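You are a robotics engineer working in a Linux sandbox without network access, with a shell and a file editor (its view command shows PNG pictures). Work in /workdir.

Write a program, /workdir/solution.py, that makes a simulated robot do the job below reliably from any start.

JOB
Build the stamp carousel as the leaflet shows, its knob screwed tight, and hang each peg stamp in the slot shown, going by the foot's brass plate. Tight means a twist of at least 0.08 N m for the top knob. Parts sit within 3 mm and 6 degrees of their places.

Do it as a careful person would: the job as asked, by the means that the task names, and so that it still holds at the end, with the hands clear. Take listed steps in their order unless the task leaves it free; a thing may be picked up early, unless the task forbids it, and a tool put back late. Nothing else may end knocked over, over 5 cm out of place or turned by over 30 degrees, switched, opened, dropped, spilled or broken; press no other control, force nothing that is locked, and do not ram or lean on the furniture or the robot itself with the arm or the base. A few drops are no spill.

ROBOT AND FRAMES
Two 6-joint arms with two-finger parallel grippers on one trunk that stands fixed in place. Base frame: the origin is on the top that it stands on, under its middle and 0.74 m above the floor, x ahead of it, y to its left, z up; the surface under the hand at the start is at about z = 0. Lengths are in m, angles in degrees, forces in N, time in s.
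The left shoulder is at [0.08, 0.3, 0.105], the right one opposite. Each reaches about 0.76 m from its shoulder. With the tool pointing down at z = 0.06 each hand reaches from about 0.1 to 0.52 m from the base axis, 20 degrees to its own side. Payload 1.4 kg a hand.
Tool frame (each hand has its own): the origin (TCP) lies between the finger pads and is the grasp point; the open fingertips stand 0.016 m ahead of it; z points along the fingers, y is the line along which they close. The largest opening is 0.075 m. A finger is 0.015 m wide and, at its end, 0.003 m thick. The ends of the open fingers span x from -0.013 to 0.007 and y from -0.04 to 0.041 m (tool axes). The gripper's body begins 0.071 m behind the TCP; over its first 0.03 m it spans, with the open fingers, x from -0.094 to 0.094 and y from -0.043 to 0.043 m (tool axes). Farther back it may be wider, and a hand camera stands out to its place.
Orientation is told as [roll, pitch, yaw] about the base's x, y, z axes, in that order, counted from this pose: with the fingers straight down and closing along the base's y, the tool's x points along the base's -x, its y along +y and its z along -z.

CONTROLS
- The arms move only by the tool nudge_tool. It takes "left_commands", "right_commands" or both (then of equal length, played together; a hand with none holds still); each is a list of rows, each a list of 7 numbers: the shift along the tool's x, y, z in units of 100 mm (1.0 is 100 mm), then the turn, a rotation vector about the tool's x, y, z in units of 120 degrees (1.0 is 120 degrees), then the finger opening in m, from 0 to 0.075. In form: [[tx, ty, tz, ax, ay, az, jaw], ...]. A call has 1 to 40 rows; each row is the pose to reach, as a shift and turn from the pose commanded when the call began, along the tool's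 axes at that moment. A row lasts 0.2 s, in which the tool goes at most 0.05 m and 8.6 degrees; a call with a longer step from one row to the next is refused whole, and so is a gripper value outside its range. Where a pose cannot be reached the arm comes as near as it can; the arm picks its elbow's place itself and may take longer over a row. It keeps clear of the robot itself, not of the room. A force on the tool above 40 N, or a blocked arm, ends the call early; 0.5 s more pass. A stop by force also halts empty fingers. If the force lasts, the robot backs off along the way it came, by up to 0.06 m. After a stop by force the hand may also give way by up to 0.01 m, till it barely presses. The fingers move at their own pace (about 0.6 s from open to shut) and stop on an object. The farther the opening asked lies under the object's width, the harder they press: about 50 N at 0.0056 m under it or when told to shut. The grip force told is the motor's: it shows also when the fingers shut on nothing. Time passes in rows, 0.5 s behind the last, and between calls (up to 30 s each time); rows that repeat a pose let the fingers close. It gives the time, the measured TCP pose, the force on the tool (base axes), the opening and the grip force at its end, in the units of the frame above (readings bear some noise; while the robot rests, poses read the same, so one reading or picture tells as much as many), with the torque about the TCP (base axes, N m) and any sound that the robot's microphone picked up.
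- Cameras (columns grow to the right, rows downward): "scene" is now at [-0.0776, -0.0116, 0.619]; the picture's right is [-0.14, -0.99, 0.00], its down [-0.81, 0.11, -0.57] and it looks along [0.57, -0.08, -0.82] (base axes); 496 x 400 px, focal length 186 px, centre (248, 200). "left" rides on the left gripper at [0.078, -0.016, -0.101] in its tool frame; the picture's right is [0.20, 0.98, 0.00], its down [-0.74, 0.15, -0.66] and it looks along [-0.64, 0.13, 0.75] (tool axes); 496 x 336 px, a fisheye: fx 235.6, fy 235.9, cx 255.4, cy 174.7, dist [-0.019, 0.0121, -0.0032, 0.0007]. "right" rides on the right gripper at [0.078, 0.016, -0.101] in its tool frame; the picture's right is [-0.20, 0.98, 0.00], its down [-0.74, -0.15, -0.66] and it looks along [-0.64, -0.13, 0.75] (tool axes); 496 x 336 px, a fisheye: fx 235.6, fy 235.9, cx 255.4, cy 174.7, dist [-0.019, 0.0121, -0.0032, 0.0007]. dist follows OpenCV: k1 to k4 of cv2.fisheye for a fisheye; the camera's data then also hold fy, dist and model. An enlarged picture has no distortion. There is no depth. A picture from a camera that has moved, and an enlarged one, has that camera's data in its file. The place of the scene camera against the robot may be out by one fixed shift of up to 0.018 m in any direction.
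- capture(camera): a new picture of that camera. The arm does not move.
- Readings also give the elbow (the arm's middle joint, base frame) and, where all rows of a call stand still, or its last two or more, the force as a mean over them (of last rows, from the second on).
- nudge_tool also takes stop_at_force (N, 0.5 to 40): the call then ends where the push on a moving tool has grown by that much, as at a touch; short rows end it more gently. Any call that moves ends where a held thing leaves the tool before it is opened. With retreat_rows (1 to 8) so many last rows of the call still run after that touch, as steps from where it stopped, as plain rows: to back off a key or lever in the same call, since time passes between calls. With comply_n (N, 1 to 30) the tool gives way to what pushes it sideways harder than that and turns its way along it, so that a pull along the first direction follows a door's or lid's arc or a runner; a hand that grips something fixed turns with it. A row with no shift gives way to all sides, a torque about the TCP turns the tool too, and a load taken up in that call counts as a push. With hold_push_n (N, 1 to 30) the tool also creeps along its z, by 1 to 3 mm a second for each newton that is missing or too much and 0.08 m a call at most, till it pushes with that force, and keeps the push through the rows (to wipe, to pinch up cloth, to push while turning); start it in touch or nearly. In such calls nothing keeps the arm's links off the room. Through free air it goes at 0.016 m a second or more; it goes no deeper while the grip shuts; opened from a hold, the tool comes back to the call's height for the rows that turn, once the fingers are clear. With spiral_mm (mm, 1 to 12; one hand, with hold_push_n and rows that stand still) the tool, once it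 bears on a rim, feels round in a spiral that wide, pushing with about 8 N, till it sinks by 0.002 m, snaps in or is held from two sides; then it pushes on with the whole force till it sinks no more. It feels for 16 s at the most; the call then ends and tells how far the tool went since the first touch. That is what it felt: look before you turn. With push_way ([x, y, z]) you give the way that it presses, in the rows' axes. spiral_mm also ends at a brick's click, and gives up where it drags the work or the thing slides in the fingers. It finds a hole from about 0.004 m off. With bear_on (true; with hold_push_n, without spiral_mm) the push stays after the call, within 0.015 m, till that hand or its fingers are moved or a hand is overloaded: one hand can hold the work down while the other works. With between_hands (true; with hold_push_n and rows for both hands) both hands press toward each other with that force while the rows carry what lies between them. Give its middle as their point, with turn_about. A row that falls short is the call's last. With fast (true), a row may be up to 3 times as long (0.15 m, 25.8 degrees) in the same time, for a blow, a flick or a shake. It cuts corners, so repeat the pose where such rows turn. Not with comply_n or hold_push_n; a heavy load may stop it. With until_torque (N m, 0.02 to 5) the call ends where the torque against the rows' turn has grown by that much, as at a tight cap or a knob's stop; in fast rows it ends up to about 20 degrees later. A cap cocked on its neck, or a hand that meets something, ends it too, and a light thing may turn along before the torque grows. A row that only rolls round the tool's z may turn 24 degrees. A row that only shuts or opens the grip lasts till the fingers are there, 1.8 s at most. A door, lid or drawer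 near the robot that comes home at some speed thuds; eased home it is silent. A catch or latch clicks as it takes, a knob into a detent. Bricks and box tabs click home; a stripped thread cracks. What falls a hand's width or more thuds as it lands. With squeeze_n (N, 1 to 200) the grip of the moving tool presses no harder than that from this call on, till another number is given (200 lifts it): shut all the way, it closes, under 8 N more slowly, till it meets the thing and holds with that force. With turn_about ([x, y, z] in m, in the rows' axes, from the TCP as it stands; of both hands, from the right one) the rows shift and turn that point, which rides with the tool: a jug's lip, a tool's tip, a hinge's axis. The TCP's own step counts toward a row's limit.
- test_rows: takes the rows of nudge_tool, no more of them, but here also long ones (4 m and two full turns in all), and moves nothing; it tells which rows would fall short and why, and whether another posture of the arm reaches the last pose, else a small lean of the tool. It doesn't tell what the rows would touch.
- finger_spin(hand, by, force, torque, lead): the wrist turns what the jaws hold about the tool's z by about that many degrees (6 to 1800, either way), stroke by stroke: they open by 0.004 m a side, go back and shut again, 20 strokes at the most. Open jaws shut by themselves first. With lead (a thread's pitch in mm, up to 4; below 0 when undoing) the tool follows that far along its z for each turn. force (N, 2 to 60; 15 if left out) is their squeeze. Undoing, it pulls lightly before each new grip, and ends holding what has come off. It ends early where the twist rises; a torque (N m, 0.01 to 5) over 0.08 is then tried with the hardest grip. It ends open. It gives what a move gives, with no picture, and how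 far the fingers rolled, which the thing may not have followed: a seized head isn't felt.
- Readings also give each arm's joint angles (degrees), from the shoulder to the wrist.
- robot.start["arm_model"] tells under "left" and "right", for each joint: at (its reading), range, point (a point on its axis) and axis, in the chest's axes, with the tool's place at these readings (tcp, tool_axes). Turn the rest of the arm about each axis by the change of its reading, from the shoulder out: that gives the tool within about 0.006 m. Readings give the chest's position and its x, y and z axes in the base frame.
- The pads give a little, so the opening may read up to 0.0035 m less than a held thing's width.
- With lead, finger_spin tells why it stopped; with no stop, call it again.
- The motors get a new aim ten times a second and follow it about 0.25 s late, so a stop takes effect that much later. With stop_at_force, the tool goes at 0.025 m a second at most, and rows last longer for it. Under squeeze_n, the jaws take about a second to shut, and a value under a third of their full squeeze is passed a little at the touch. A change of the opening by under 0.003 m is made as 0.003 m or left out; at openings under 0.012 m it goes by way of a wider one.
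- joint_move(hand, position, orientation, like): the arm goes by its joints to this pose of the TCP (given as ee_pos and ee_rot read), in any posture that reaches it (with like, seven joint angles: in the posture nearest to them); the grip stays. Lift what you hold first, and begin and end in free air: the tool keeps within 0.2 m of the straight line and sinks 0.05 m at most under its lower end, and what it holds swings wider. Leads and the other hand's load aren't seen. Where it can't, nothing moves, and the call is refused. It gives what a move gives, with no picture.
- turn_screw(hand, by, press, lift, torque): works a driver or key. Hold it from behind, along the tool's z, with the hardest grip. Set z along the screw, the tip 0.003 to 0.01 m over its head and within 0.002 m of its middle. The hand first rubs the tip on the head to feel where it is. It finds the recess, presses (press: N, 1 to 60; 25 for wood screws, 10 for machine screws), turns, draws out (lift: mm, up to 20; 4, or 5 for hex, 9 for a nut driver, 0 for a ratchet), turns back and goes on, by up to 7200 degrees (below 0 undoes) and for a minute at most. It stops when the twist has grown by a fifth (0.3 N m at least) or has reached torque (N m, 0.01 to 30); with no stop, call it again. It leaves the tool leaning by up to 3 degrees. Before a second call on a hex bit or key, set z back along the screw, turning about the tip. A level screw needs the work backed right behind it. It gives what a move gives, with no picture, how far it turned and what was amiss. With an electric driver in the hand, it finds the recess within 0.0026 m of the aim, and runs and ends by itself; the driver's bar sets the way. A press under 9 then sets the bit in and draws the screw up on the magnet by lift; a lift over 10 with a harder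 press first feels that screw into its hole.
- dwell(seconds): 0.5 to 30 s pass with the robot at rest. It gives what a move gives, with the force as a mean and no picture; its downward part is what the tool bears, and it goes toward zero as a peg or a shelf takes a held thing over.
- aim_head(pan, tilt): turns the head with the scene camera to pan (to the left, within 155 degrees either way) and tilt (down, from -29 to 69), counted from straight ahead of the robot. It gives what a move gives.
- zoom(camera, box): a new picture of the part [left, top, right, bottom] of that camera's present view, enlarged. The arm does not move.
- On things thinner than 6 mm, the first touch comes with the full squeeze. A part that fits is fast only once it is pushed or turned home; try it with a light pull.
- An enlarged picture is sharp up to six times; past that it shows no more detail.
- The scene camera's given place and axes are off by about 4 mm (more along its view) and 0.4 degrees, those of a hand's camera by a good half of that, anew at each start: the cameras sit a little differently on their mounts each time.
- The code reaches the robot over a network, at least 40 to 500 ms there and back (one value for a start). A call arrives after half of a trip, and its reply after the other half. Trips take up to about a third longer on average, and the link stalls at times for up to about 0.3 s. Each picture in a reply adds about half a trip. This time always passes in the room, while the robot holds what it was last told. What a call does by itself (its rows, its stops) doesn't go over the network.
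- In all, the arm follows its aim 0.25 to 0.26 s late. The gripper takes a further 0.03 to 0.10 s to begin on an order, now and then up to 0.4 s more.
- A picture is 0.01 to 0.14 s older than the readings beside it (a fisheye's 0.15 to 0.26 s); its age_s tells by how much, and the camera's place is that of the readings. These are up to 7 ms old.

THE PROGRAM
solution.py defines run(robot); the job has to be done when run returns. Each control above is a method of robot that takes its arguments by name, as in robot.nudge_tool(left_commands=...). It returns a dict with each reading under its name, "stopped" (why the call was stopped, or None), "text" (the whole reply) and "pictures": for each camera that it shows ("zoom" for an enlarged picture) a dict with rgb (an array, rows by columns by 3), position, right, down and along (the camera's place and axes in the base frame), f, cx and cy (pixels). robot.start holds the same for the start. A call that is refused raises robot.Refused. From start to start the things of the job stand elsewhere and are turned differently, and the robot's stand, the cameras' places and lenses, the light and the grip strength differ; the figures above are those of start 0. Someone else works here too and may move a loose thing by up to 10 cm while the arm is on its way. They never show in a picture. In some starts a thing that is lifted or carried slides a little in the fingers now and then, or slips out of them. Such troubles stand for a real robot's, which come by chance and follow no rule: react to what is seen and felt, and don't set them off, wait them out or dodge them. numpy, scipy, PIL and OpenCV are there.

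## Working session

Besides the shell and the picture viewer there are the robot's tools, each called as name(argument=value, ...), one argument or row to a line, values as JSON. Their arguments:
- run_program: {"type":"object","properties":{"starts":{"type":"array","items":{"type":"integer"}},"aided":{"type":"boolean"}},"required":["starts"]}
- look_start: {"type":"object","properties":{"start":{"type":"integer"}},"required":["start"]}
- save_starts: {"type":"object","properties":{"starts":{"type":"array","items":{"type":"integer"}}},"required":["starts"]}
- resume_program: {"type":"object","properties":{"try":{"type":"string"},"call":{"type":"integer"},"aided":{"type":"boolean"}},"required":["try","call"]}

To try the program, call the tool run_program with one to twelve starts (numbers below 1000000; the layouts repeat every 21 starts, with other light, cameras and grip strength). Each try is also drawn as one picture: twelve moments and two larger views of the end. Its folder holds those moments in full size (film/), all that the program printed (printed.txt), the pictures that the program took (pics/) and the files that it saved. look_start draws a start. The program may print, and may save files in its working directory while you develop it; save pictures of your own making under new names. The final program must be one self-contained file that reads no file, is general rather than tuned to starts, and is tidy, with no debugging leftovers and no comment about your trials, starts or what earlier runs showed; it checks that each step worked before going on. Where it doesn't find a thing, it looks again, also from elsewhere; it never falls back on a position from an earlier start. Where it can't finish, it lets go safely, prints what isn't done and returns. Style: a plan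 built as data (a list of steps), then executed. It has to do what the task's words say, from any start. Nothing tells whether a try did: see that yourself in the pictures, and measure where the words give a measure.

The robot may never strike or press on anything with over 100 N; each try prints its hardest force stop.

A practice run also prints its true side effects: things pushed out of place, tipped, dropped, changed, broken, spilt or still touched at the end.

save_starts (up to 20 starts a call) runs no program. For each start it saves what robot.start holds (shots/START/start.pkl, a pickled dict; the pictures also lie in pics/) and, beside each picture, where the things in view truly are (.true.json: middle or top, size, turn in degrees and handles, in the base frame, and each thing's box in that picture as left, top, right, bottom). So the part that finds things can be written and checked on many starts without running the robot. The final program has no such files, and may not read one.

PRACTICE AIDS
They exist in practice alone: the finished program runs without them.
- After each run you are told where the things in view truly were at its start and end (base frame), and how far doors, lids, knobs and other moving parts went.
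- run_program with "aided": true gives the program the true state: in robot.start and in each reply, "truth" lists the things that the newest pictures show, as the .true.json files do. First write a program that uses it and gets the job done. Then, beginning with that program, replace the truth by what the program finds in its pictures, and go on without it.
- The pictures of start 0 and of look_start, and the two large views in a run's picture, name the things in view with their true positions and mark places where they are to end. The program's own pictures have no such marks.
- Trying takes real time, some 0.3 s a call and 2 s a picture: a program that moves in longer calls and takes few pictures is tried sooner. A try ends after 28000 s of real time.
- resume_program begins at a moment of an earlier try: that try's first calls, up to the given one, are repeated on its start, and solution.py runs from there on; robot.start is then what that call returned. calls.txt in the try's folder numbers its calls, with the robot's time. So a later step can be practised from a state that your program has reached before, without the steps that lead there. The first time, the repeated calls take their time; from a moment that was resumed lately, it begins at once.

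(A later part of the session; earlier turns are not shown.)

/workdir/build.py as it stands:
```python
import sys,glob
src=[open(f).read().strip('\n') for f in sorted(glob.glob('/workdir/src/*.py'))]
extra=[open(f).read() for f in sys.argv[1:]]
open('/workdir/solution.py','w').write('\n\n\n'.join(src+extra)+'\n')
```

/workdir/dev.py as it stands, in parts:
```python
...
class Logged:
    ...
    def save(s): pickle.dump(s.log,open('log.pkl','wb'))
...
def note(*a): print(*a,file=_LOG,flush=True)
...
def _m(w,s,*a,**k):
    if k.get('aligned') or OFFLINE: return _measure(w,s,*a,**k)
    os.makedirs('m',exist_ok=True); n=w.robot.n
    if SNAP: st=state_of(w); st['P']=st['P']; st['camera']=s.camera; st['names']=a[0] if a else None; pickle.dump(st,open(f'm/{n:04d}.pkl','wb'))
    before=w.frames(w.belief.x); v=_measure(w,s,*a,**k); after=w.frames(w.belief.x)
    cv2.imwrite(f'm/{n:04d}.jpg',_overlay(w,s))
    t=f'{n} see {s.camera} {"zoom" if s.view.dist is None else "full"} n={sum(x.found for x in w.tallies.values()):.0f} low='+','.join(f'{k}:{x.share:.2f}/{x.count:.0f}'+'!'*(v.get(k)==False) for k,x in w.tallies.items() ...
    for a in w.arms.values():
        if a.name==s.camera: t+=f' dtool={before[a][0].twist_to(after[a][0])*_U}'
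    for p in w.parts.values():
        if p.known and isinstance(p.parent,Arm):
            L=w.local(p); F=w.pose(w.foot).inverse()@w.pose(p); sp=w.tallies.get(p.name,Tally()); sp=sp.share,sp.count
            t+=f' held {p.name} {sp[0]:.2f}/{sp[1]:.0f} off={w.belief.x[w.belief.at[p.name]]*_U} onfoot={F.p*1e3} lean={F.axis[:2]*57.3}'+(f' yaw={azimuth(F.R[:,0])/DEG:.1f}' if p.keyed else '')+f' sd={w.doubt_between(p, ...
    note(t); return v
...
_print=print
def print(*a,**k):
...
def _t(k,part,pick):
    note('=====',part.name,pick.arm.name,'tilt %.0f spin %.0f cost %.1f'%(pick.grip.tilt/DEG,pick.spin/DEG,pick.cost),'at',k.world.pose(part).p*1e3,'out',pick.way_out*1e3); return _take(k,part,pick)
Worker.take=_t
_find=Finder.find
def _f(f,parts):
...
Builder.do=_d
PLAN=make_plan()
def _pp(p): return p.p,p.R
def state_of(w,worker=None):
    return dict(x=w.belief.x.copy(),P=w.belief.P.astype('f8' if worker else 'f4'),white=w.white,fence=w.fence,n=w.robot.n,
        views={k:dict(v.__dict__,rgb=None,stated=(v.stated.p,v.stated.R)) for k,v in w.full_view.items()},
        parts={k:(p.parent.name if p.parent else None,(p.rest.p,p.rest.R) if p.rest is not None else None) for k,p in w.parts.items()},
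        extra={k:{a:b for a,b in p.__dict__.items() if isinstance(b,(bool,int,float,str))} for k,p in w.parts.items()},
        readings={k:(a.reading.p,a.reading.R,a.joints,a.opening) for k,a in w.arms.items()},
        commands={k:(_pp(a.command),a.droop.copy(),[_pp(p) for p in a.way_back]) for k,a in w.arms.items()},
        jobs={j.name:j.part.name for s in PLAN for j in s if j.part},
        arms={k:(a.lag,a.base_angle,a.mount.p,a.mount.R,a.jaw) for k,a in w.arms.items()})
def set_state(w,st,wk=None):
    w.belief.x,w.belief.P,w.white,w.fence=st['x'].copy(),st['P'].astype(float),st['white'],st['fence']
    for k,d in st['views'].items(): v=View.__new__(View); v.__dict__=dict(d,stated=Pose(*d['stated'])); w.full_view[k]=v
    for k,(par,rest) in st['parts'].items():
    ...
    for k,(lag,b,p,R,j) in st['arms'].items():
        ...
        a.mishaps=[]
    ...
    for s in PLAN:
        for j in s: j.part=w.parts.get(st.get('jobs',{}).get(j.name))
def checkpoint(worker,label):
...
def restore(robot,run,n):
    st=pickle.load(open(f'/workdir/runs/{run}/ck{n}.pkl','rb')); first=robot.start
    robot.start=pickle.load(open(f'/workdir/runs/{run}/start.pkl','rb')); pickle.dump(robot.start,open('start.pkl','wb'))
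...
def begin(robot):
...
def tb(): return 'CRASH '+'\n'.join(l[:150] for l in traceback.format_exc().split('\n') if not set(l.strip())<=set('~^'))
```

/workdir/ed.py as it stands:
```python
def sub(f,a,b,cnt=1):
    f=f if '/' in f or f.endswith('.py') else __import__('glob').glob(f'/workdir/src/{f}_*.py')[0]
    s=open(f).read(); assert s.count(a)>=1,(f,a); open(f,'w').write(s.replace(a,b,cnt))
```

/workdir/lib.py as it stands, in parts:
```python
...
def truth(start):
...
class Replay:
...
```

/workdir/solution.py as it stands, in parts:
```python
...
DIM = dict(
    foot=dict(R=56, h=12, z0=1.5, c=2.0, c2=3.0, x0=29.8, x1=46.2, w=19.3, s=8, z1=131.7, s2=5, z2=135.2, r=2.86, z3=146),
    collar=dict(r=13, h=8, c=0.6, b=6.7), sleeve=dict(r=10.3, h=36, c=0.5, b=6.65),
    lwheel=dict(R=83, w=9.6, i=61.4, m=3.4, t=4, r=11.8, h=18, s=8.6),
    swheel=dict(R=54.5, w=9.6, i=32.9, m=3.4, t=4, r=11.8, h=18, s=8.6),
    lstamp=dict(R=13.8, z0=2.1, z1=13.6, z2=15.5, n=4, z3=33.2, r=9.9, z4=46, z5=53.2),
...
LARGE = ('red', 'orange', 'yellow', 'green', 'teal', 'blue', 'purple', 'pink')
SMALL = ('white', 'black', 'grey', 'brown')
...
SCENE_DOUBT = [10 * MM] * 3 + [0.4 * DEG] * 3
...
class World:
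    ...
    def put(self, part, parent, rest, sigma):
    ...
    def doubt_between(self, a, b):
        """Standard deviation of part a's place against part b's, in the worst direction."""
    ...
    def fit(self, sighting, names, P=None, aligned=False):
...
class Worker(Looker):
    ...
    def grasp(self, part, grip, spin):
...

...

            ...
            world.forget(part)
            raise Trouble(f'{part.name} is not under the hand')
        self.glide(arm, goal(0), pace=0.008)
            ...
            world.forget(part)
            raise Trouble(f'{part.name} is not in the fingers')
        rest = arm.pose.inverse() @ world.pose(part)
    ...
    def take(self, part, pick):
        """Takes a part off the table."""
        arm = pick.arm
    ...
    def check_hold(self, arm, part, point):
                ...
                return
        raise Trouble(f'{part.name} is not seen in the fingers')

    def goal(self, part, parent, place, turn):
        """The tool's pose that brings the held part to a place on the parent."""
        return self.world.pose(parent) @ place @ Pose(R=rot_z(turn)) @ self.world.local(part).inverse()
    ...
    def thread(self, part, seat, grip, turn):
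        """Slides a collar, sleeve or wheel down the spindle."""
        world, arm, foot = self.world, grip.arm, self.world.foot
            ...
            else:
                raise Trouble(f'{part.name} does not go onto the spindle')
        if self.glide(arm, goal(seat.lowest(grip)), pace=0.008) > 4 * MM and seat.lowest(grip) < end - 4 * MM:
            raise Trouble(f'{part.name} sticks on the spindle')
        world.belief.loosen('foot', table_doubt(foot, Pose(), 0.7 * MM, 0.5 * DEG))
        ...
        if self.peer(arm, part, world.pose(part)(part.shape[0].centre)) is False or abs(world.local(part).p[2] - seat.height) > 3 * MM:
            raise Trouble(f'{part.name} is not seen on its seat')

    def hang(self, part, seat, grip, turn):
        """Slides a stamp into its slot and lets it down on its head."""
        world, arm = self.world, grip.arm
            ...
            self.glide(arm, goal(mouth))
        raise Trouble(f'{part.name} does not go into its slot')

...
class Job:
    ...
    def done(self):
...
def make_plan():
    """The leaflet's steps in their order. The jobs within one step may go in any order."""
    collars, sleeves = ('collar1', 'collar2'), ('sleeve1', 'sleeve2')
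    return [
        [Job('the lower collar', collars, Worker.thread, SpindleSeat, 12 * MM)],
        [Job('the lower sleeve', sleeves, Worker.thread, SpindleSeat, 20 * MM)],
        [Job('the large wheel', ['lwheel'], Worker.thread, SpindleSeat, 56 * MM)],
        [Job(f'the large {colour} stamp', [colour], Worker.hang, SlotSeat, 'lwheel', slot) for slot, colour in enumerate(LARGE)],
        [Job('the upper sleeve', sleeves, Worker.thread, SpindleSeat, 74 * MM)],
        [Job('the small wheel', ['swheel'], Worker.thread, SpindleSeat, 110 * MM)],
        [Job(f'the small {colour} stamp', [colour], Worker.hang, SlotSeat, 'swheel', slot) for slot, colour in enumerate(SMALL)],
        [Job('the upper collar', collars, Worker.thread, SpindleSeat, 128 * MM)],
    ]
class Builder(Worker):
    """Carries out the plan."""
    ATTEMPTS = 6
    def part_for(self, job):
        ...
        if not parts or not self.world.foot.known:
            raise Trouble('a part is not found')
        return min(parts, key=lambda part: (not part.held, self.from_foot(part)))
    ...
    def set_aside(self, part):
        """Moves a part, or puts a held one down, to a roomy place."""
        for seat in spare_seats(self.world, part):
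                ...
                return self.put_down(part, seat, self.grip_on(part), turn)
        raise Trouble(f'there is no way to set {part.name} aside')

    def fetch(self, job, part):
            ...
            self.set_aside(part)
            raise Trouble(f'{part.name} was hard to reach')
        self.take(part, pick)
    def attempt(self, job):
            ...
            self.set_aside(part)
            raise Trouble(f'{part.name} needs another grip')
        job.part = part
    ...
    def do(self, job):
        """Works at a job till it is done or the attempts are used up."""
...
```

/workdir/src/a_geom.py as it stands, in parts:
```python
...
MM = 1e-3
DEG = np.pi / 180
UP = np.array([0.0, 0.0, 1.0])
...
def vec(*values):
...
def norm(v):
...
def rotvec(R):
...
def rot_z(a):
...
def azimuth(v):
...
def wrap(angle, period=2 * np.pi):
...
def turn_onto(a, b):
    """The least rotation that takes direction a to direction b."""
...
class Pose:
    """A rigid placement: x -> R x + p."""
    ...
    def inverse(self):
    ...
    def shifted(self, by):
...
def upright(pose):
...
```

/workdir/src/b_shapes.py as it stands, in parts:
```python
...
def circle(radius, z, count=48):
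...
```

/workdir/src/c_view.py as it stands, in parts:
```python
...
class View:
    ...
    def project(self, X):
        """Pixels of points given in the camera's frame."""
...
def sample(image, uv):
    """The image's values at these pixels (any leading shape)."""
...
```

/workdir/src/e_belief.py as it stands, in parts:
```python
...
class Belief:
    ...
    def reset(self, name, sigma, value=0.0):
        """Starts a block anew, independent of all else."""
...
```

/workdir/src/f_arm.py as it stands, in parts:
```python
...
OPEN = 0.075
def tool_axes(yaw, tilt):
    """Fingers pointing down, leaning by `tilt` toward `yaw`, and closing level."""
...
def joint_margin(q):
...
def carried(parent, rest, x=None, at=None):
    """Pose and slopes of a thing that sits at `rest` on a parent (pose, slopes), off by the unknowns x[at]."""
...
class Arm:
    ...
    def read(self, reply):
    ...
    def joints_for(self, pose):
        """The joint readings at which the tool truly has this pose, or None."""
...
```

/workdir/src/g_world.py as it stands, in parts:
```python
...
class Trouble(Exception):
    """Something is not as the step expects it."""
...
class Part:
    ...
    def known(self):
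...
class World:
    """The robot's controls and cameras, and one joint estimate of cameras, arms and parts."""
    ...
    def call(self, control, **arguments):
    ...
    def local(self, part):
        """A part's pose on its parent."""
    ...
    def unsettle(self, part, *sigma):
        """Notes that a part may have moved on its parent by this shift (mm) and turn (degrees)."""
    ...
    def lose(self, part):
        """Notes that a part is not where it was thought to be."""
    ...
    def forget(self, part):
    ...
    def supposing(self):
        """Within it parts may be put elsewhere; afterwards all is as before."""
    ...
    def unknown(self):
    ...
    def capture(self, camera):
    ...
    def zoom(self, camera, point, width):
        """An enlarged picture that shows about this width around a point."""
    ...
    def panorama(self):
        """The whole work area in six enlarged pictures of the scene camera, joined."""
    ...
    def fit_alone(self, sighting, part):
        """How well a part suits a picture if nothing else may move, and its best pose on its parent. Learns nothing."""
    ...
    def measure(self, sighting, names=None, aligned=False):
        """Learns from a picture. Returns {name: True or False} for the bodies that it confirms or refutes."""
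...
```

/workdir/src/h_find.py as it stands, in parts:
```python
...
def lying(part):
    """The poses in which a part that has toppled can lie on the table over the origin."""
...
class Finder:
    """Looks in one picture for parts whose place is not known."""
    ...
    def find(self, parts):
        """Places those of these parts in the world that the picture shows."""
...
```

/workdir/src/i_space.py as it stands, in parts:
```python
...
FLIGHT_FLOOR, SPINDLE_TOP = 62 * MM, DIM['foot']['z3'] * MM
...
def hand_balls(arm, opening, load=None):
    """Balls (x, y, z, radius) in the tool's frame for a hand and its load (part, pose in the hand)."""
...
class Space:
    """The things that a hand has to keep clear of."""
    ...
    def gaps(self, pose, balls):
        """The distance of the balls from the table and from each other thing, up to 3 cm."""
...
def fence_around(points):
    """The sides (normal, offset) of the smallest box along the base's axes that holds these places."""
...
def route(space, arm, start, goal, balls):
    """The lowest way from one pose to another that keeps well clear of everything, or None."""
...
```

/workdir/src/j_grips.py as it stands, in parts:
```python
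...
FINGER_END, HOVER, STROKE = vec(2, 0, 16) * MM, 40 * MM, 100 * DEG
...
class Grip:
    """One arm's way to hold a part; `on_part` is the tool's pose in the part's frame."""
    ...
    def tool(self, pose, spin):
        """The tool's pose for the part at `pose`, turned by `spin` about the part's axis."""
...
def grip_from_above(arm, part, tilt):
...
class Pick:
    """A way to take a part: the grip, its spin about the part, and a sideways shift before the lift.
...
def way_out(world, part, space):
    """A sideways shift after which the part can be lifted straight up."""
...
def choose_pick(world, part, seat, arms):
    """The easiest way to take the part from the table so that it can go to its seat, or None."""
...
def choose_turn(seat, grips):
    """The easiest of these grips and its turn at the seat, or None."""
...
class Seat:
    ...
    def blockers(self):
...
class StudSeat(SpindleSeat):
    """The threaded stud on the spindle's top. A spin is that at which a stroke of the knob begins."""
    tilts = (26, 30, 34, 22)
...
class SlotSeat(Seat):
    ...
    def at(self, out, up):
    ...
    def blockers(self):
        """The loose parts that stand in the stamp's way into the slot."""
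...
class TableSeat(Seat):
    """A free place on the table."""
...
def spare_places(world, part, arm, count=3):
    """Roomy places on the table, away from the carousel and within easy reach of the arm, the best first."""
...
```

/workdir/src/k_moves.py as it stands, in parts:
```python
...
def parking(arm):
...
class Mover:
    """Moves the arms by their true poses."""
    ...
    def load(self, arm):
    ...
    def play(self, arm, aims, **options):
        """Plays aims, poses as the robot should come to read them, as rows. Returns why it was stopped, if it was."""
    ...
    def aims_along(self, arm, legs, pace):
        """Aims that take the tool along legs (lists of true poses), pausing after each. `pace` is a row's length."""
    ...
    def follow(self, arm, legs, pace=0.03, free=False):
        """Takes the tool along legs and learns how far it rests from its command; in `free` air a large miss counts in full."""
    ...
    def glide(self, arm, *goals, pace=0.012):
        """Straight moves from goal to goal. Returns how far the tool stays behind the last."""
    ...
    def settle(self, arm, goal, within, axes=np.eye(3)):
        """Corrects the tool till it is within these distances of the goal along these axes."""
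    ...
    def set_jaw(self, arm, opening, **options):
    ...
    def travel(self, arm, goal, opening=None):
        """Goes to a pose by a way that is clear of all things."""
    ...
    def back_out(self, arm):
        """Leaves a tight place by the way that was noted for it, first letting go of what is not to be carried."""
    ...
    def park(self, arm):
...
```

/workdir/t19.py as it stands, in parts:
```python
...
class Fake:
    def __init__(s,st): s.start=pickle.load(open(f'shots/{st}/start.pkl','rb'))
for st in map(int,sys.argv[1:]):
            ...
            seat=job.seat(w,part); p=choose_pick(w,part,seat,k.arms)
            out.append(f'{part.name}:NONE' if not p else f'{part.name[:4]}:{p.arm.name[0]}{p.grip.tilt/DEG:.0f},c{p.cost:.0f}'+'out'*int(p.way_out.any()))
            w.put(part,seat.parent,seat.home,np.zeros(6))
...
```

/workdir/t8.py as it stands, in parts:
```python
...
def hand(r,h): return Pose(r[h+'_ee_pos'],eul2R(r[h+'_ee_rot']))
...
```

```bash
cd /workdir && cat > src/l_look.py <<'EOF'
# ---------------------------------------------------------------- looking

# Places from which the left hand's camera overlooks the table: x, y, z, yaw, tilt. The right hand's are mirrored.
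LOOKOUTS = ((0.24, 0.22, 0.19, -45, 18), (0.39, 0.18, 0.19, -80, 29), (0.36, 0.09, 0.21, 10, 26), (0.23, 0.02, 0.19, -10, 22), (0.21, 0.12, 0.14, -85, 18))


class Looker(Mover):
    """Keeps track of where the parts are. `steady` holds those that were missed, but then found where they had been."""

    def __init__(self, world):
        super().__init__(world)
        self.steady = set()

    def seek(self, sighting):
        """Looks in a picture for the parts whose place is not known."""
        world, missing = self.world, self.world.unknown()
        if missing:
            Finder(world, sighting).find(missing)
        self.steady |= {part for part in missing if part.known and part.last_place is not None and norm(world.pose(part).p - part.last_place) < 4 * MM}

    def review(self, sighting):
        """Learns from a picture and seeks the loose parts that have left their places. Returns those."""
        world = self.world
        seen = world.measure(sighting)
        built = [seen.get(part.name) for part in world.parts.values() if part.mounted or part is world.foot]
        seen['foot'] = any(built) or False not in built
        gone = [part for part in world.parts.values() if part.loose and seen.get(part.name) is False and part not in self.steady]
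        for part in gone:
            world.lose(part)
        if gone:
            self.seek(sighting)
        return [part for part in gone if part not in self.steady]

    def look(self, arm):
        """A look round before the hand goes in among the parts."""
        moved = self.review(self.world.capture(arm.name))
        if moved:
            raise Trouble(' and '.join(part.name for part in moved) + ' not found in its place')

    def peer(self, arm, part, point, width=0.085):
        """A close look at a point. Tells whether the part is where it is thought to be: True, False, or None for unclear."""
        return self.world.measure(self.world.zoom(arm.name, point, width)).get(part.name)

    def lookouts(self, arm):
        """Takes the hand from lookout to lookout, and gives its camera's picture at each."""
        for x, y, z, yaw, tilt in LOOKOUTS:
            pose = Pose([x, y * arm.side, z], tool_axes(yaw * arm.side * DEG, tilt * DEG))
            if Space(self.world).gaps(pose, hand_balls(arm, OPEN)).min() > 15 * MM and joint_margin(arm.joints_for(pose)) > DEG:
                self.travel(arm, pose, OPEN)
                yield self.world.capture(arm.name)

    def get_ready(self):
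        """Finds the parts, and learns where the cameras and hands truly are."""
        world = self.world
        world.call('aim_head', pan=0, tilt=55)
        self.park_both()
        world.capture('scene')
        self.seek(world.panorama())
        for part in world.parts.values():
            if part.known:
                world.lay(part, world.pose(part), 2.5, 1.5)
        world.belief.reset('scene', SCENE_DOUBT, world.belief.x[world.belief.at['scene']])
        for arm in self.arms:
            for sighting in self.lookouts(arm):
                world.measure(sighting, ['rim 1', 'rim -1'])
                world.measure(sighting)
                self.seek(sighting)
            self.park(arm)
        self.survey()
        if not world.foot.known:
            raise Trouble('the foot is not found')
        world.fence = fence_around([world.pose(part).p[:2] for part in world.parts.values() if part.known])

    def survey(self):
        """Looks over the table from the head, and from the hands as long as a part is missing."""
        self.park_both()
        sighting = self.world.panorama()
        self.review(sighting)
        self.seek(sighting)
        for arm in self.arms:
            if self.world.unknown() and not self.load(arm):
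                for sighting in self.lookouts(arm):
                    self.world.measure(sighting)
                    self.seek(sighting)
                    if not self.world.unknown():
                        break
                self.park(arm)

    def square_hole(self, arm, wheel):
        """Looks which way the wheel's square hole is turned; eight slots leave that open by 45 degrees."""
        world, top = self.world, DIM[wheel.name]['h'] * MM
        sighting = world.zoom(arm.name, world.pose(wheel)(top * UP), 0.05)
        world.measure(sighting)
        camera = world.camera(arm.name, sighting.view, world.belief.x)[0]
        ring = np.array([circle(radius * MM, top, 64) for radius in (4.7, 5.0, 5.3)])
        light = sample(sighting.image, sighting.view.project((camera.inverse() @ world.pose(wheel))(ring))).mean((0, 2))
        if light @ np.cos(4 * np.arange(64) * 2 * np.pi / 64) < 0:
            wheel.rest = wheel.rest @ Pose(R=rot_z(np.pi / 4))
EOF
cat > src/m_work.py <<'EOF'
# ---------------------------------------------------------------- handling the parts

SQUEEZE = 25
SLOT_LIFT, THREAD_PITCH = 6.5 * MM, 1 * MM
# The twist at which a stroke of the knob ends, well over the 0.08 N m that count as tight.
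TWIST = 0.15
# Doubt (mm, degrees) of a part's place in the fingers, and of a stamp's in its slot.
HELD, HUNG = (0.9, 0.4, 0.9, 0.8, 1.5, 0.8), (1.2, 1.2, 0.3, 1.5, 1.5, 0)


class Worker(Looker):
    """Takes and fits the parts. Each way of fitting has a second half that tells how the part sits, as `peer` does."""

    # -- taking and putting down

    def hover(self, arm, tool, opening):
        """Brings one open hand to a pose, with the other out of the way, and looks round."""
        for other in self.arms:
            if other is not arm:
                self.park(other)
        self.travel(arm, tool, opening)
        self.look(arm)

    def reach_round(self, part, grip, spin, opening):
        """Lowers the open fingers round a part where it rests."""
        world, arm = self.world, grip.arm

        def goal(up):
            return grip.tool(world.pose(part), spin).shifted(up * UP)

        height = grip.hover if part.loose else 0.03
        self.hover(arm, goal(height), opening)
        arm.way_back = [goal(height)]
        self.glide(arm, goal(height - 0.006), goal(0.016))
        seen = self.peer(arm, part, world.pose(part)(grip.height * 0.7 * UP), 0.075)
        if part.loose and not seen:
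            world.lose(part)
        if not part.known or seen is False:
            raise Trouble(f'{part.name} is not under the hand')
        self.glide(arm, goal(0), pace=0.008)
        self.settle(arm, goal(0), 1.2 * MM)
        if grip.height < 5 * MM:
            self.glide(arm, goal(-3 * MM), pace=0.003)

    def shut_on(self, part, grip):
        self.set_jaw(grip.arm, 0.0, squeeze_n=SQUEEZE)
        if abs(grip.arm.opening - grip.width + 1 * MM) > 3 * MM:
            if part.loose:
                self.world.lose(part)
            raise Trouble(f'{part.name} is not in the fingers')

    def grasp(self, part, grip, spin, opening):
        """Closes the fingers on a part, which centres it between them."""
        self.reach_round(part, grip, spin, opening)
        self.shut_on(part, grip)
        pivot = grip.height + 5 * MM
        held = grip.arm.pose.inverse() @ self.world.pose(part) @ Pose(pivot * UP)
        centred = Pose(held.p * [1, 0, 1], turn_onto(held.axis, held.axis * [1, 0, 1]) @ held.R)
        self.world.put(part, grip.arm, centred @ Pose(-pivot * UP), HELD, pivot)

    def take(self, part, pick):
        """Takes a part off the table."""
        arm = pick.grip.arm
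        self.grasp(part, pick.grip, pick.spin, pick.grip.wide)
        lifts = [0.003 * UP, pick.way_out + 0.003 * UP] * int(pick.way_out.any()) + [pick.way_out + HOVER * UP]
        arm.way_back = [arm.pose.shifted(lifts[-1])]
        self.glide(arm, *[arm.pose.shifted(lift) for lift in lifts])

    def grip_on(self, part):
        """The grip in which a part is held."""
        return Grip(part.parent, part, self.world.local(part).inverse())

    def grip_at(self, part, seat):
        """The easiest grip and turn for a part that is on its seat."""
        choice = choose_turn(seat, [grip_from_above(arm, part, tilt * DEG) for arm in self.arms for tilt in seat.tilts])
        if not choice:
            raise Trouble(f'{part.name} is out of reach')
        return choice

    def watch_hold(self, part, point, sure):
        """Measures how the part sits in the fingers, and what lies round the point. Unless `sure`, an unclear sight will do."""
        world, arm = self.world, part.parent
        world.unsettle(part, 0.6, 0.05, 0.6, 0.2, 1, 0.2)
        if part.keyed:
            world.measure(world.capture(arm.name))
        seen = self.peer(arm, part, point)
        if seen or seen is None and not sure:
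            return True
        world.unsettle(part, 4, 0.3, 4, 1, 10, 1)
        world.measure(world.capture(arm.name))
        return bool(self.peer(arm, part, point))

    def check_hold(self, part, point, sure=True):
        if not self.watch_hold(part, point, sure):
            raise Trouble(f'{part.name} is not seen in the fingers')

    def goal(self, part, parent, place, turn):
        """The tool's pose that brings the held part to a place on the parent."""
        return self.world.pose(parent) @ place @ Pose(R=rot_z(turn)) @ self.world.local(part).inverse()

    def let_go(self, grip, rise):
        """Opens the fingers and lifts the hand."""
        self.set_jaw(grip.arm, grip.ajar)
        grip.arm.way_back = [grip.arm.pose.shifted(rise * UP)]
        self.back_out(grip.arm)

    def nudge_foot(self, amount):
        """Notes that a touch may have moved the foot by so many millimetres and degrees."""
        self.world.unsettle(self.world.foot, amount, amount, 0, 0, 0, amount)

    def off_seat(self, part, seat):
        return norm(self.world.local(part)(part.pivot * UP) - seat.home(part.pivot * UP))

    def put_down(self, part, seat, grip, turn):
        """Sets a part on the table."""
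        world, arm = self.world, grip.arm

        def goal(up):
            return self.goal(part, None, seat.home.shifted(up * UP), turn)

        self.travel(arm, goal(FLIGHT_FLOOR))
        self.look(arm)
        self.watch_hold(part, world.pose(part)(grip.height * 0.7 * UP), True)
        arm.way_back = [goal(FLIGHT_FLOOR)]
        self.glide(arm, goal(0.01))
        self.glide(arm, goal(-2 * MM), pace=0.004)
        world.lay(part, seat.home @ Pose(R=rot_z(turn)), 2, 3)
        self.let_go(grip, grip.hover)
        self.look(arm)

    # -- the spindle

    def bring_to_spindle(self, part, turn):
        """Brings a part just over the spindle's top."""
        self.travel(part.parent, self.goal(part, self.world.foot, Pose((SPINDLE_TOP + 0.016) * UP), turn))
        self.look(part.parent)
        self.check_hold(part, self.world.pose(self.world.foot)((SPINDLE_TOP + 0.004) * UP))
        self.glide(part.parent, self.goal(part, self.world.foot, Pose((SPINDLE_TOP + 0.005) * UP), turn))

    def lower_on_spindle(self, part, turn, start, end, slack, pace):
        """Lines a part up with the spindle at one height and lowers it toward another, till it stays behind by less than `slack`."""
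        world, arm = self.world, part.parent

        def goal(height):
            return self.goal(part, world.foot, Pose(height * UP), turn)

        for _ in range(4):
            arm.way_back = [goal(SPINDLE_TOP + 0.016)]
            self.nudge_foot(0.2)
            self.check_hold(part, world.pose(world.foot)((start + 0.004) * UP), sure=False)
            self.settle(arm, goal(start), vec(0.6, 0.6, 2) * MM)
            if self.glide(arm, goal(end), pace=pace) < slack:
                return
            self.glide(arm, goal(start))
        raise Trouble(f'{part.name} does not go onto the spindle')

    def thread(self, part, seat, grip, turn):
        """Slides a collar, sleeve or wheel down the spindle."""
        world, arm, lowest = self.world, grip.arm, seat.lowest(grip)
        self.bring_to_spindle(part, turn)
        stages = np.maximum(SPINDLE_TOP + vec(5, -7, -22) * MM, lowest)
        for start, end in zip(stages, stages[1:]):
            self.lower_on_spindle(part, turn, start, end, 3 * MM, 0.004)
        if lowest < stages[-1] - 4 * MM and self.glide(arm, self.goal(part, world.foot, Pose(lowest * UP), turn), pace=0.008) > 4 * MM:
            raise Trouble(f'{part.name} sticks on the spindle')
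        self.nudge_foot(0.6)
        world.put(part, world.foot, seat.home, (0.5, 0.5, 1, 0.5, 0.5, 3 * part.keyed))
        self.let_go(grip, max(0.02, SPINDLE_TOP + 0.03 - arm.pose.p[2]))

    def confirm_threaded(self, part, seat, arm):
        self.world.measure(self.world.capture(arm.name))
        seen = self.peer(arm, part, self.world.pose(part)(part.middle * UP))
        return seen and self.off_seat(part, seat) < 2.8 * MM

    # -- the slots

    def check_slot(self, part, seat, sure):
        self.world.unsettle(seat.parent, 0.1, 0.1, 0, 0.2, 0.2, 0.3)
        self.check_hold(part, self.world.pose(part)((seat.neck - 0.006) * UP), sure)

    def hang(self, part, seat, grip, turn):
        """Slides a stamp into its slot and lets it down on its head."""
        arm, mouth = grip.arm, seat.rim + 3 * MM

        def goal(out, up=SLOT_LIFT):
            return self.goal(part, seat.parent, seat.at(out, up), turn)

        self.travel(arm, goal(seat.entry, HOVER))
        self.look(arm)
        self.check_slot(part, seat, sure=True)
        arm.way_back = [goal(seat.entry, HOVER)]
        self.glide(arm, goal(seat.entry, HOVER - 0.006), goal(seat.entry), goal(mouth))
        for _ in range(4):
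            arm.way_back = [goal(seat.entry), goal(seat.entry, HOVER)]
            self.check_slot(part, seat, sure=False)
            self.settle(arm, goal(mouth), vec(2, 0.55, 2.5) * MM, seat.axes)
            if self.glide(arm, goal(seat.rim - 8 * MM), pace=0.004) < 3 * MM:
                return self.lodge(part, seat, grip, turn)
            self.glide(arm, goal(mouth))
        raise Trouble(f'{part.name} does not go into its slot')

    def lodge(self, part, seat, grip, turn):
        """Takes a stamp along its slot till it meets the end, turns the wheel square to the foot with it, and leaves it hanging."""
        world, arm, wheel = self.world, grip.arm, seat.parent

        def goal(out, up=4.5 * MM):
            return self.goal(part, wheel, seat.at(out, up), turn)

        arm.way_back = [goal(seat.entry, SLOT_LIFT), goal(seat.entry, HOVER)]
        for beyond in vec(4.5, 8.5, 12.5) * MM:
            self.glide(arm, goal(-beyond), pace=0.004)
            end = (arm.pose.p - goal(0).p) @ seat.axes[:, 0]
            if end + beyond > 2.3 * MM:
                break
        if end > 6 * MM:
            raise Trouble(f'{part.name} sticks in its slot')
        wheel.rest = Pose(R=rot_z(-np.clip(azimuth(world.local(wheel).R[:, 0]), -4 * DEG, 4 * DEG))) @ wheel.rest
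        self.glide(arm, goal(end, 0.3 * MM), pace=0.003)
        self.nudge_foot(0.4)
        world.unsettle(wheel, 0.2, 0.2, 0, 0.8, 0.8, 1.5)
        world.put(part, wheel, seat.home, HUNG, seat.neck)
        self.let_go(grip, HOVER)

    def confirm_hung(self, part, seat, arm):
        """Looks how the stamp hangs, and takes it to the slot's end if it hangs short of that."""
        world = self.world
        sighting = world.zoom(arm.name, world.pose(part)(seat.neck * UP), 0.085)
        seen = world.measure(sighting).get(part.name)
        for out in vec(5, 10, 15) * MM:
            if not seen:
                with world.supposing():
                    world.put(part, seat.parent, seat.at(out, 0), HUNG, seat.neck)
                    tally, pose = world.fit_alone(sighting, part)
                if tally.likeness > 0.7 and tally.found > 15:
                    world.put(part, seat.parent, pose, HUNG, seat.neck)
                    seen = True
        if not seen or self.off_seat(part, seat) < 2 * MM:
            return seen
        grip, turn = self.grip_at(part, seat)
        self.grasp(part, grip, turn, grip.ajar)
        self.glide(grip.arm, grip.arm.pose.shifted(4 * MM * UP), pace=0.003)
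        self.lodge(part, seat, grip, 0.0)
        return None

    # -- the knob

    def twist(self, grip, pose, turn, by, pace=0.012):
        """Turns the gripped knob clockwise. Tells whether the twist rose to its limit."""
        aims = self.aims_along(grip.arm, [grip.arc(pose, turn, turn - by)], pace)
        stopped = self.play(grip.arm, aims, until_torque=TWIST)
        if stopped and 'torque' not in stopped:
            raise Trouble(stopped)
        return bool(stopped)

    def start_knob(self, part, seat, grip, turn):
        """Sets the knob on the stud and gives it the first turn under a light push."""
        world, pressed = self.world, SPINDLE_TOP - 7.5 * MM
        self.bring_to_spindle(part, turn)
        self.lower_on_spindle(part, turn, SPINDLE_TOP + 4 * MM, pressed, 7 * MM, 0.002)
        self.check_hold(part, world.pose(part).p, sure=False)
        place, grip = (world.pose(world.foot).inverse() @ world.pose(part)).p, self.grip_on(part)
        if place[2] > SPINDLE_TOP - 1.2 * MM or norm(place[:2]) > 2.5 * MM:
            raise Trouble('the knob has missed the stud')
        world.put(part, world.foot, Pose(place[2] * UP), (0.2, 0.2, 1, 0, 0, 0))
        self.twist(grip, world.pose(world.foot).shifted(pressed * UP), turn, STROKE)
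        self.let_go(grip, 0.02)

    def tighten(self, part, seat, arm):
        """Screws the knob down stroke by stroke, till it is on its seat and a second, slow stroke meets the twist too."""
        world, stops, snug = self.world, 0, False
        grip, turn = self.grip_at(part, seat)
        self.reach_round(part, grip, turn, grip.wide)
        for count in range(45):
            self.shut_on(part, grip)
            push = 4 * MM if world.local(part).p[2] > SPINDLE_TOP - 4.2 * MM else 1 * MM
            stopped = self.twist(grip, world.pose(part).shifted(-push * UP), turn, *((20 * DEG, 0.003) if snug else (STROKE,)))
            self.nudge_foot(1.5 if stopped else 0.3)
            if stopped and snug:
                self.let_go(grip, 0.03)
                return True
            self.set_jaw(grip.arm, grip.wide)
            self.follow(grip.arm, [grip.arc(world.pose(part), grip.spin_on(world.pose(part)), turn)])
            if not stopped and not snug:
                part.rest = part.rest.shifted(-THREAD_PITCH * STROKE / (2 * np.pi) * UP)
            if stopped or count % 3 == 2:
                world.unsettle(part, 0, 0, 0.7, 0, 0, 0)
                if self.peer(grip.arm, part, world.pose(part).p) is False:
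                    return False
            snug, stops = stopped and self.off_seat(part, seat) < 2.7 * MM, stops + stopped
            if stops > 4:
                break
        raise Trouble('the knob does not come tight on its seat')
EOF
cat > src/n_plan.py <<'EOF'
# ---------------------------------------------------------------- the plan

# The ways of fitting a part: its kind of seat, the skill that fits it, and the skill that finishes and confirms it.
THREADING = SpindleSeat, Worker.thread, Worker.confirm_threaded
HANGING = SlotSeat, Worker.hang, Worker.confirm_hung
SCREWING = StudSeat, Worker.start_knob, Worker.tighten


class Job:
    """Any one of these parts is to go to a seat."""

    def __init__(self, name, choices, way, *place):
        self.name, self.choices, self.place = name, choices, place
        self.seat_kind, self.fit, self.finish = way
        self.part, self.looks, self.done = None, 0, False

    def seat(self, world, part):
        return self.seat_kind(world, part, *self.place)


def make_plan():
    """The leaflet's steps in their order. The jobs within one step may go in any order."""
    collars, sleeves = ('collar1', 'collar2'), ('sleeve1', 'sleeve2')
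    return [
        [Job('the lower collar', collars, THREADING, 12 * MM)],
        [Job('the lower sleeve', sleeves, THREADING, 20 * MM)],
        [Job('the large wheel', ['lwheel'], THREADING, 56 * MM)],
        [Job(f'the large {colour} stamp', [colour], HANGING, 'lwheel', slot) for slot, colour in enumerate(LARGE)],
        [Job('the upper sleeve', sleeves, THREADING, 74 * MM)],
        [Job('the small wheel', ['swheel'], THREADING, 110 * MM)],
        [Job(f'the small {colour} stamp', [colour], HANGING, 'swheel', slot) for slot, colour in enumerate(SMALL)],
        [Job('the upper collar', collars, THREADING, 128 * MM)],
        [Job('the knob', ['knob'], SCREWING, 136 * MM)],
    ]


class Builder(Worker):
    """Carries out the plan."""
    ATTEMPTS = 8

    def part_for(self, job):
        """The job's part: the one on its seat or in a hand, else the one on the table that is nearest to the foot."""
        if job.part and job.part.mounted and job.part.known:
            return job.part
        parts = [part for part in map(self.world.parts.get, job.choices) if part.known and not part.mounted]
        if not parts or not self.world.foot.known:
            raise Trouble('a part is not found')
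        return min(parts, key=lambda part: (not part.held, self.from_foot(part)))

    def from_foot(self, part):
        return norm(self.world.pose(part).p - self.world.pose(self.world.foot).p)

    def in_order(self, jobs):
        """The jobs that are not done, one by one: next is that whose part is nearest to the foot, of those whose seat is free."""
        def rank(job):
            try:
                part = self.part_for(job)
            except Trouble:
                return 2, 0
            return bool(job.seat(self.world, part).blockers()), self.from_foot(part)

        waiting = [job for job in jobs if not job.done]
        while waiting:
            yield waiting.pop(waiting.index(min(waiting, key=rank)))

    def spare_seats(self, part):
        """Places on the table for a part, each with its arm: upright ones, then those at which it lies pointing away from the arm."""
        world, arms = self.world, [part.parent] if part.held else self.arms
        places = [(arm, place) for arm in sorted(arms, key=lambda arm: norm(arm.shoulder - world.pose(part).p))
                  for place in spare_places(world, part, arm)]
        homes = [(arm, Pose(place)) for arm, place in places]
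        if not upright(world.pose(part)):
            homes += [(arm, Pose(place, rot_z(azimuth(place - arm.shoulder))) @ pose) for arm, place in places for pose in lying(part)[:1]]
        return [(arm, TableSeat(Space(world, [part]), home)) for arm, home in homes]

    def set_aside(self, part):
        """Moves a part, or puts a held one down, to a roomy place."""
        for arm, seat in self.spare_seats(part):
            if not part.held:
                pick = choose_pick(self.world, part, seat, [arm])
                if not pick:
                    continue
                self.take(part, pick)
            choice = choose_turn(seat, [self.grip_on(part)])
            if choice:
                return self.put_down(part, seat, *choice)
        raise Trouble(f'there is no way to set {part.name} aside')

    def empty_hands(self, but=None):
        for part in filter(None, map(self.load, self.arms)):
            if part is not but:
                self.set_aside(part)

    def make_room(self, plan):
        """Goes through the plan in thought, and sets aside the parts that the growing carousel would shut in."""
        world, shut_in = self.world, []
        self.empty_hands()
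        with world.supposing():
            for job in (job for step in plan for job in self.in_order(step)):
                part = self.part_for(job)
                seat = job.seat(world, part)
                if world.parts['lwheel'].mounted and self.from_foot(part) < 0.18:
                    pick = choose_pick(world, part, seat, self.arms)
                    if not pick or pick.crowding > 12:
                        shut_in.append(part)
                world.put(part, seat.parent, seat.home, np.zeros(6))
        for part in shut_in:
            self.set_aside(part)

    def fetch(self, job, part):
        """Frees the job's seat and takes its part."""
        world = self.world
        while job.seat(world, part).blockers():
            self.set_aside(job.seat(world, part).blockers()[0])
        pick = choose_pick(world, part, job.seat(world, part), self.arms)
        if pick and part.name == 'lwheel':
            self.hover(pick.grip.arm, pick.grip.tool(world.pose(part), pick.spin).shifted(2 * HOVER * UP), pick.grip.wide)
            self.square_hole(pick.grip.arm, part)
            pick = choose_pick(world, part, job.seat(world, part), self.arms)
        if not pick:
            self.set_aside(part)
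            raise Trouble(f'{part.name} was hard to reach')
        self.take(part, pick)

    def mount(self, job, part):
        """Brings the job's part to its seat. Returns the arm that did it."""
        if not part.held:
            self.fetch(job, part)
        seat = job.seat(self.world, part)
        choice = None if seat.blockers() else choose_turn(seat, [self.grip_on(part)])
        if not choice:
            self.set_aside(part)
            raise Trouble(f'{part.name} needs another grip')
        job.part, job.looks = part, 0
        job.fit(self, part, seat, *choice)
        return choice[0].arm

    def revisit(self, job, part):
        """Brings a hand over a part that is on its seat. Returns that arm."""
        seat = job.seat(self.world, part)
        grip, turn = self.grip_at(part, seat)
        self.hover(grip.arm, grip.tool(seat.over, turn), grip.ajar)
        return grip.arm

    def attempt(self, job):
        """Fits the job's part and makes sure of it. A part that went home by feel, and that two looks do not refute, counts."""
        world, part = self.world, self.part_for(job)
        self.empty_hands(but=part)
        arm = self.revisit(job, part) if part.mounted else self.mount(job, part)
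        seat = job.seat(world, part)
        seen, job.looks = job.finish(self, part, seat, arm), job.looks + 1
        if seen is False:
            self.seek_fallen(part)
            raise Trouble(f'{part.name} is not seen on its seat')
        if seen is None and job.looks < 2:
            raise Trouble(f'{part.name} needs a second look')
        job.done = True

    def seek_fallen(self, part):
        """Looks on the table for a part that was not seen on its seat. If it is not there, the seat has to be looked at again."""
        place = part.parent, self.world.local(part), HUNG, part.pivot
        self.world.lose(part)
        try:
            self.recover()
        finally:
            if not part.known:
                self.world.put(part, *place)

    def recover(self):
        """Brings the hands into free air and looks for missing parts."""
        for arm in self.arms:
            self.back_out(arm)
        if self.world.unknown():
            self.survey()

    def persist(self, name, action, *arguments):
        """Tries an action till it works or the attempts are used up, shunning the poses at which it went wrong."""
        self.steady = set()
        for arm in self.arms:
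            arm.target, arm.mishaps = None, []
        for attempt in range(self.ATTEMPTS):
            try:
                if attempt:
                    self.recover()
                return action(*arguments)
            except Trouble as trouble:
                print(f'{name}: {trouble}')
                for arm in self.arms:
                    arm.target, arm.mishaps = None, arm.mishaps + [arm.target] * bool(arm.target)

    def inspect(self, jobs):
        """Looks at the carousel from the head, and reopens the jobs whose parts seem to have left their seats."""
        world = self.world
        self.park_both()
        seen = world.measure(world.zoom('scene', world.pose(world.foot)(SPINDLE_TOP / 2 * UP), 0.22))
        for job in jobs:
            if job.done and (seen.get(job.part.name) is False or self.off_seat(job.part, job.seat(world, job.part)) > 2.5 * MM):
                job.done = False

    def complete(self, jobs):
        """Works through the jobs, inspects them and mends what is amiss. Tells whether all are done."""
        for job in self.in_order(jobs):
            self.persist(job.name, self.attempt, job)
        if len(jobs) > 1:
            self.persist('the inspection', self.inspect, jobs)
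            for job in self.in_order(jobs):
                self.persist(job.name, self.attempt, job)
        return all(job.done for job in jobs)

    def wind_up(self):
        self.recover()
        self.empty_hands()
        self.park_both()

    def build(self, plan):
        jobs = [job for step in plan for job in step]
        self.persist('finding the parts', self.get_ready)
        self.persist('making room', self.make_room, plan)
        for step in plan + [jobs]:
            if not self.complete(step):
                break
        self.persist('clearing the hands', self.wind_up)
        undone = [job.name for job in jobs if not job.done]
        print('Not done: ' + ', '.join(undone) if undone else 'The carousel is built.')


def run(robot):
    Builder(World(robot)).build(make_plan())
EOF
python3 - <<'EOF'
from ed import sub
sub('j','''        return pose @ Pose(R=rot_z(spin)) @ self.on_part
''','''        return pose @ Pose(R=rot_z(spin)) @ self.on_part

    def spin_on(self, pose):
        """The spin that the hand now has on the part at `pose`."""
        return rotvec(self.tool(pose, 0).R.T @ self.arm.pose.R) @ self.on_part.R[2]

    def arc(self, pose, first, last):
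        """Tool poses from one spin to another, the short way round."""
        return [self.tool(pose, first + wrap(last - first) * share) for share in np.linspace(0, 1, 21)[1:]]
''')
sub('j','''    """A way to take a part: the grip, its spin about the part, and a sideways shift before the lift."""

    def __init__(self, cost, grip, spin, way_out):
        self.cost, self.grip, self.spin, self.way_out = cost, grip, spin, way_out
''','''    """A way to take a part: the grip, its spin about the part, and a sideways shift before the lift.

    `cost` is that of the whole move, `crowding` that of the taking alone.
    """

    def __init__(self, cost, crowding, grip, spin, way_out):
        self.cost, self.crowding, self.grip, self.spin, self.way_out = cost, crowding, grip, spin, way_out
''')
sub('j','Pick(1e3, None, 0, 0 * UP)','Pick(1e3, 0, None, 0, 0 * UP)')
sub('j','''                    best = Pick(costs.min(), grip, spins[costs.min(1).argmin()], out)''','''                    k = costs.min(1).argmin()
                    best = Pick(costs.min(), picks[k], grip, spins[k], out)''')
sub('k','''        """Aims that take the tool along legs (lists of true poses), pausing after each. `pace` is a row's length."""
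        aims, q, lag = [arm.aim], arm.joints, arm.lag
''','''        """Aims that take the tool along legs (lists of true poses), pausing after each. `pace` is a row's length."""
        aims, q, lag, turn_pace = [arm.aim], arm.joints, arm.lag, 7.5 * DEG * min(1, pace / 0.012)
''')
sub('k','norm(step[3:]) / (7.5 * DEG), 1e-6)','norm(step[3:]) / turn_pace, 1e-6)')
sub('k','''        """Leaves a tight place by the way that was noted for it."""
        way, arm.way_back = arm.way_back, []
''','''        """Leaves a tight place by the way that was noted for it, first letting go of what is not to be carried."""
        if arm.jaw == 0 and not self.load(arm):
            self.set_jaw(arm, min(arm.opening + 0.01, OPEN))
        way, arm.way_back = arm.way_back, []
''')
sub('k','''            self.travel(arm, parking(arm))''','''            self.travel(arm, parking(arm))

    def park_both(self):
        for arm in sorted(self.arms, key=lambda arm: abs(arm.pose.p[1])):
            self.park(arm)''')
EOF
```

```text
(no output)
```

```bash
cd /workdir && python3 - <<'EOF'
from ed import sub
sub('n','''        if seen is False:
            self.seek_fallen(part)
            raise''','''        if seen is False:
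            if not part.keyed:
                self.seek_fallen(part)
            raise''')
sub('n','''        """Looks at the carousel from the head, and reopens the jobs whose parts seem to have left their seats."""''','''        """Looks at the carousel from the head, and reopens the jobs whose stamps seem to have left their seats."""''')
sub('n','''        for job in jobs:
            if job.done and (seen''','''        for job in jobs:
            if job.done and job.seat_kind is SlotSeat and (seen''')
sub('m','return seen and self.off_seat(part, seat) < 2.8 * MM','return seen and bool(self.off_seat(part, seat) < 2.8 * MM)')
s=open('dev.py').read()
s=s.replace("+f' sd={w.doubt_between(p,w.foot)*1e3:.1f}'","")
s=s.replace("part.name,pick.arm.name,'tilt %.0f spin %.0f cost %.1f'%(pick.grip.tilt/DEG,pick.spin/DEG,pick.cost)","part.name,pick.grip.arm.name,'tilt %.0f spin %.0f cost %.1f/%.1f'%(pick.grip.tilt/DEG,pick.spin/DEG,pick.cost,pick.crowding)")
a=s.index('_find=Finder.find'); b=s.index('PLAN=make_plan()')
s=s[:a]+'''_find=Finder.find; _best=Finder.best
def _b(f,part,rests):
    r=_best(f,part,rests); f.scores[part.name]=max(f.scores.get(part.name,0),r[0]); return r
def _f(f,parts):
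    parts=list(parts); f.scores={}; _find(f,parts); w=f.world
    note('find',f.sighting.camera,' '.join(f"{p.name}:{f.scores[p.name]:.2f}"+(f'@{w.pose(p).p*1e3}{w.pose(p).axis}' if p.known and p.last_place is not None else '') for p in parts))
Finder.find=_f; Finder.best=_b
_do=Builder.persist
def _d(k,name,action,*args):
    t=time.time(); c=time.process_time(); n=k.world.robot.n; _do(k,name,action,*args); w=k.world
    job=args[0] if args and isinstance(args[0],Job) else None
    use='calls %d real %.0f cpu %.0f'%(w.robot.n-n,time.time()-t,time.process_time()-c)
    if job and job.done:
        L=w.local(job.part); home=job.seat(w,job.part).home; v=Pose(job.part.pivot*UP); d=(home@v).inverse()@L@v
        W=w.parts['swheel' if w.parts['swheel'].mounted else 'lwheel']
        note('DONE',job.name,'off',d.p*1e3,rotvec(d.R)/DEG,'wheel',rotvec(w.local(W).R)/DEG if W.mounted else '',use)
    else: note('FAILED' if job else 'END',name,use)
    checkpoint(k,name)
Builder.persist=_d
_glide=Mover.glide
'''+s[b:]
s=s.replace("if isinstance(b,(bool,int,float,str))} for k,p","if isinstance(b,(bool,int,float,str)) or a=='last_place'} for k,p")
s=s.replace("jobs={j.name:j.part.name for s in PLAN for j in s if j.part},","jobs={j.name:j.part.name for s in PLAN for j in s if j.part},done={j.name:j.done for s in PLAN for j in s},")
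s=s.replace("for j in s: j.part=w.parts.get(st.get('jobs',{}).get(j.name))","for j in s: j.part=w.parts.get(st.get('jobs',{}).get(j.name)); j.done=st.get('done',{}).get(j.name,bool(j.part and j.part.mounted)); j.looks=0")
s+='''def run(robot):
    robot=Logged(robot)
    try: begin(robot).build(PLAN)
    except Exception: note(tb()); _print('CRASH')
    finally: robot.save()
def go_on(k):
    jobs=[j for s in PLAN for j in s]
    for step in PLAN+[jobs]:
        if not all(j.done for j in step) or step is jobs:
            if not k.complete(step): break
    k.persist('clearing the hands',k.wind_up); print([j.name for j in jobs if not j.done])
'''
open('dev.py','w').write(s)
EOF
cat > t31.py <<'EOF'
exec(open('lib.py').read())
# offline rehearsal on real 'ready' checkpoints and on the truth of saved starts
class Fake:
    def __init__(s,st): s.start=pickle.load(open(f'shots/{st}/start.pkl','rb'))
def rehearse(k,label):
    w=k.world; out=[]; t0=time.time()
    k.set_aside=lambda part: aside(part)
    def aside(b):
        for arm,s in k.spare_seats(b):
            p=choose_pick(w,b,s,[arm])
            if p: out.append(f'[{b.name}@{k.from_foot(b)*1e3:.0f}->{s.home.p[:2]} {p.cost:.0f}]'); w.lay(b,s.home,0,0); return
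        out.append(f'[{b.name} STUCK]'); w.forget(b)
    plan=[[j for j in s if w.parts[j.choices[0]].known] for s in make_plan()]
    k.make_room(plan); out.append('(%.0fs)'%(time.time()-t0))
    for step in plan:
        for job in k.in_order(step):
            part=k.part_for(job)
            while job.seat(w,part).blockers(): aside(job.seat(w,part).blockers()[0])
            seat=job.seat(w,part); p=choose_pick(w,part,seat,k.arms)
            out.append(f'{part.name}:NONE' if not p else f'{part.name[:4]}:{p.grip.arm.name[0]}{p.grip.tilt/DEG:.0f},c{p.cost:.0f}/{p.crowding:.0f}'+'out'*int(p.way_out.any()))
            w.put(part,seat.parent,seat.home,np.zeros(6))
    print(label,'%.0fs'%(time.time()-t0),' '.join(out),flush=True)
for a in sys.argv[1:]:
    if a.isdigit():
        st=int(a); w=World(Fake(st)); T=truth(st); k=Builder(w)
        for n,p in T.items(): w.lay(w.parts[n],p if w.parts[n].keyed else Pose(p.p),0,0)
        w.fence=fence_around([p.p[:2] for p in T.values()]+[(0.3,-0.33)])
        for arm in k.arms: assert route(Space(w),arm,arm.pose,parking(arm),hand_balls(arm,OPEN))
    else:
        run,n=a.split(':'); w=World(Replay(run)); set_state(w,pickle.load(open(f'runs/{run}/ck{n}.pkl','rb'))); k=Builder(w)
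    rehearse(k,a)
EOF
ls runs/015_start*/ck*.pkl | grep 'ck[0-9][0-9]\.pkl'
```

```text
runs/015_start0/ck39.pkl
runs/015_start0/ck62.pkl
runs/015_start0/ck85.pkl
runs/015_start1/ck39.pkl
runs/015_start1/ck64.pkl
runs/015_start1/ck88.pkl
runs/015_start2/ck39.pkl
runs/015_start2/ck66.pkl
runs/015_start3/ck39.pkl
runs/015_start3/ck62.pkl
runs/015_start3/ck86.pkl
```

```bash
cd /workdir && (python3 t31.py 015_start0:39 015_start1:39 > o1.txt 2>&1 & python3 t31.py 015_start2:39 015_start3:39 > o2.txt 2>&1; wait; cat o1.txt o2.txt)
```

```text
015_start0:39 12s (4s) coll:l28,c7/0 slee:l28,c4/0 lwhe:r34,c1/0 gree:l14,c17/4out teal:l22,c9/0 blue:l22,c8/0 red:r22,c8/0 oran:l22,c8/0 yell:l30,c9/0 purp:l22,c8/0 pink:l22,c8/0 slee:l28,c1/0 swhe:r28,c1/0 whit:r22,c8/0 brow:l36,c9/0 blac:r22,c8/0 grey:r30,c12/0 coll:l34,c4/0 knob:l26,c0/0
015_start1:39 14s [knob@111->[0.37 0.29] 7] (5s) coll:l28,c7/1 slee:l34,c5/0 lwhe:r34,c1/0 gree:l30,c9/0 red:r22,c8/0 pink:l22,c8/0 blue:l22,c8/0 teal:l22,c9/0 oran:l22,c8/0 purp:l22,c8/0 yell:l30,c9/0 slee:l28,c1/0 swhe:l28,c1/0 whit:r22,c8/0 blac:r22,c8/0 brow:l36,c9/0 grey:r30,c12/0 coll:l28,c3/0 knob:l34,c3/3
015_start2:39 12s (3s) coll:l28,c7/0 slee:l28,c4/0 lwhe:r34,c1/0 gree:l30,c10/0 red:r22,c8/0 teal:l22,c9/0 blue:l22,c8/0 purp:l22,c8/0 oran:l30,c9/0 yell:l30,c9/0 pink:l22,c8/0 slee:l28,c1/0 swhe:l28,c1/0 whit:r22,c8/0 brow:l36,c10/1 grey:l36,c13/0 blac:r30,c8/0 coll:l28,c3/0 knob:r34,c13/12
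015_start3:39 12s (3s) coll:l28,c6/0 slee:l28,c4/0 lwhe:r34,c1/0 purp:l14,c11/1out gree:l22,c13/3 teal:l22,c9/0 oran:r30,c8/0 blue:l22,c8/0 red:r22,c8/0 pink:l22,c8/0 yell:l30,c9/0 slee:l28,c1/0 swhe:r28,c1/0 whit:l30,c8/0 brow:r30,c11/0 grey:l36,c12/0 blac:r30,c8/0 coll:l34,c4/0 knob:r34,c1/0
```

```bash
cd /workdir && sed -i 's/pick.crowding > 12/pick.crowding > 8/' src/n_plan.py && python3 build.py dev.py && python3 -m pyflakes solution.py 2>/dev/null | head -20; python3 -c "import ast;ast.parse(open('solution.py').read())"
```

```text
(no output)
```

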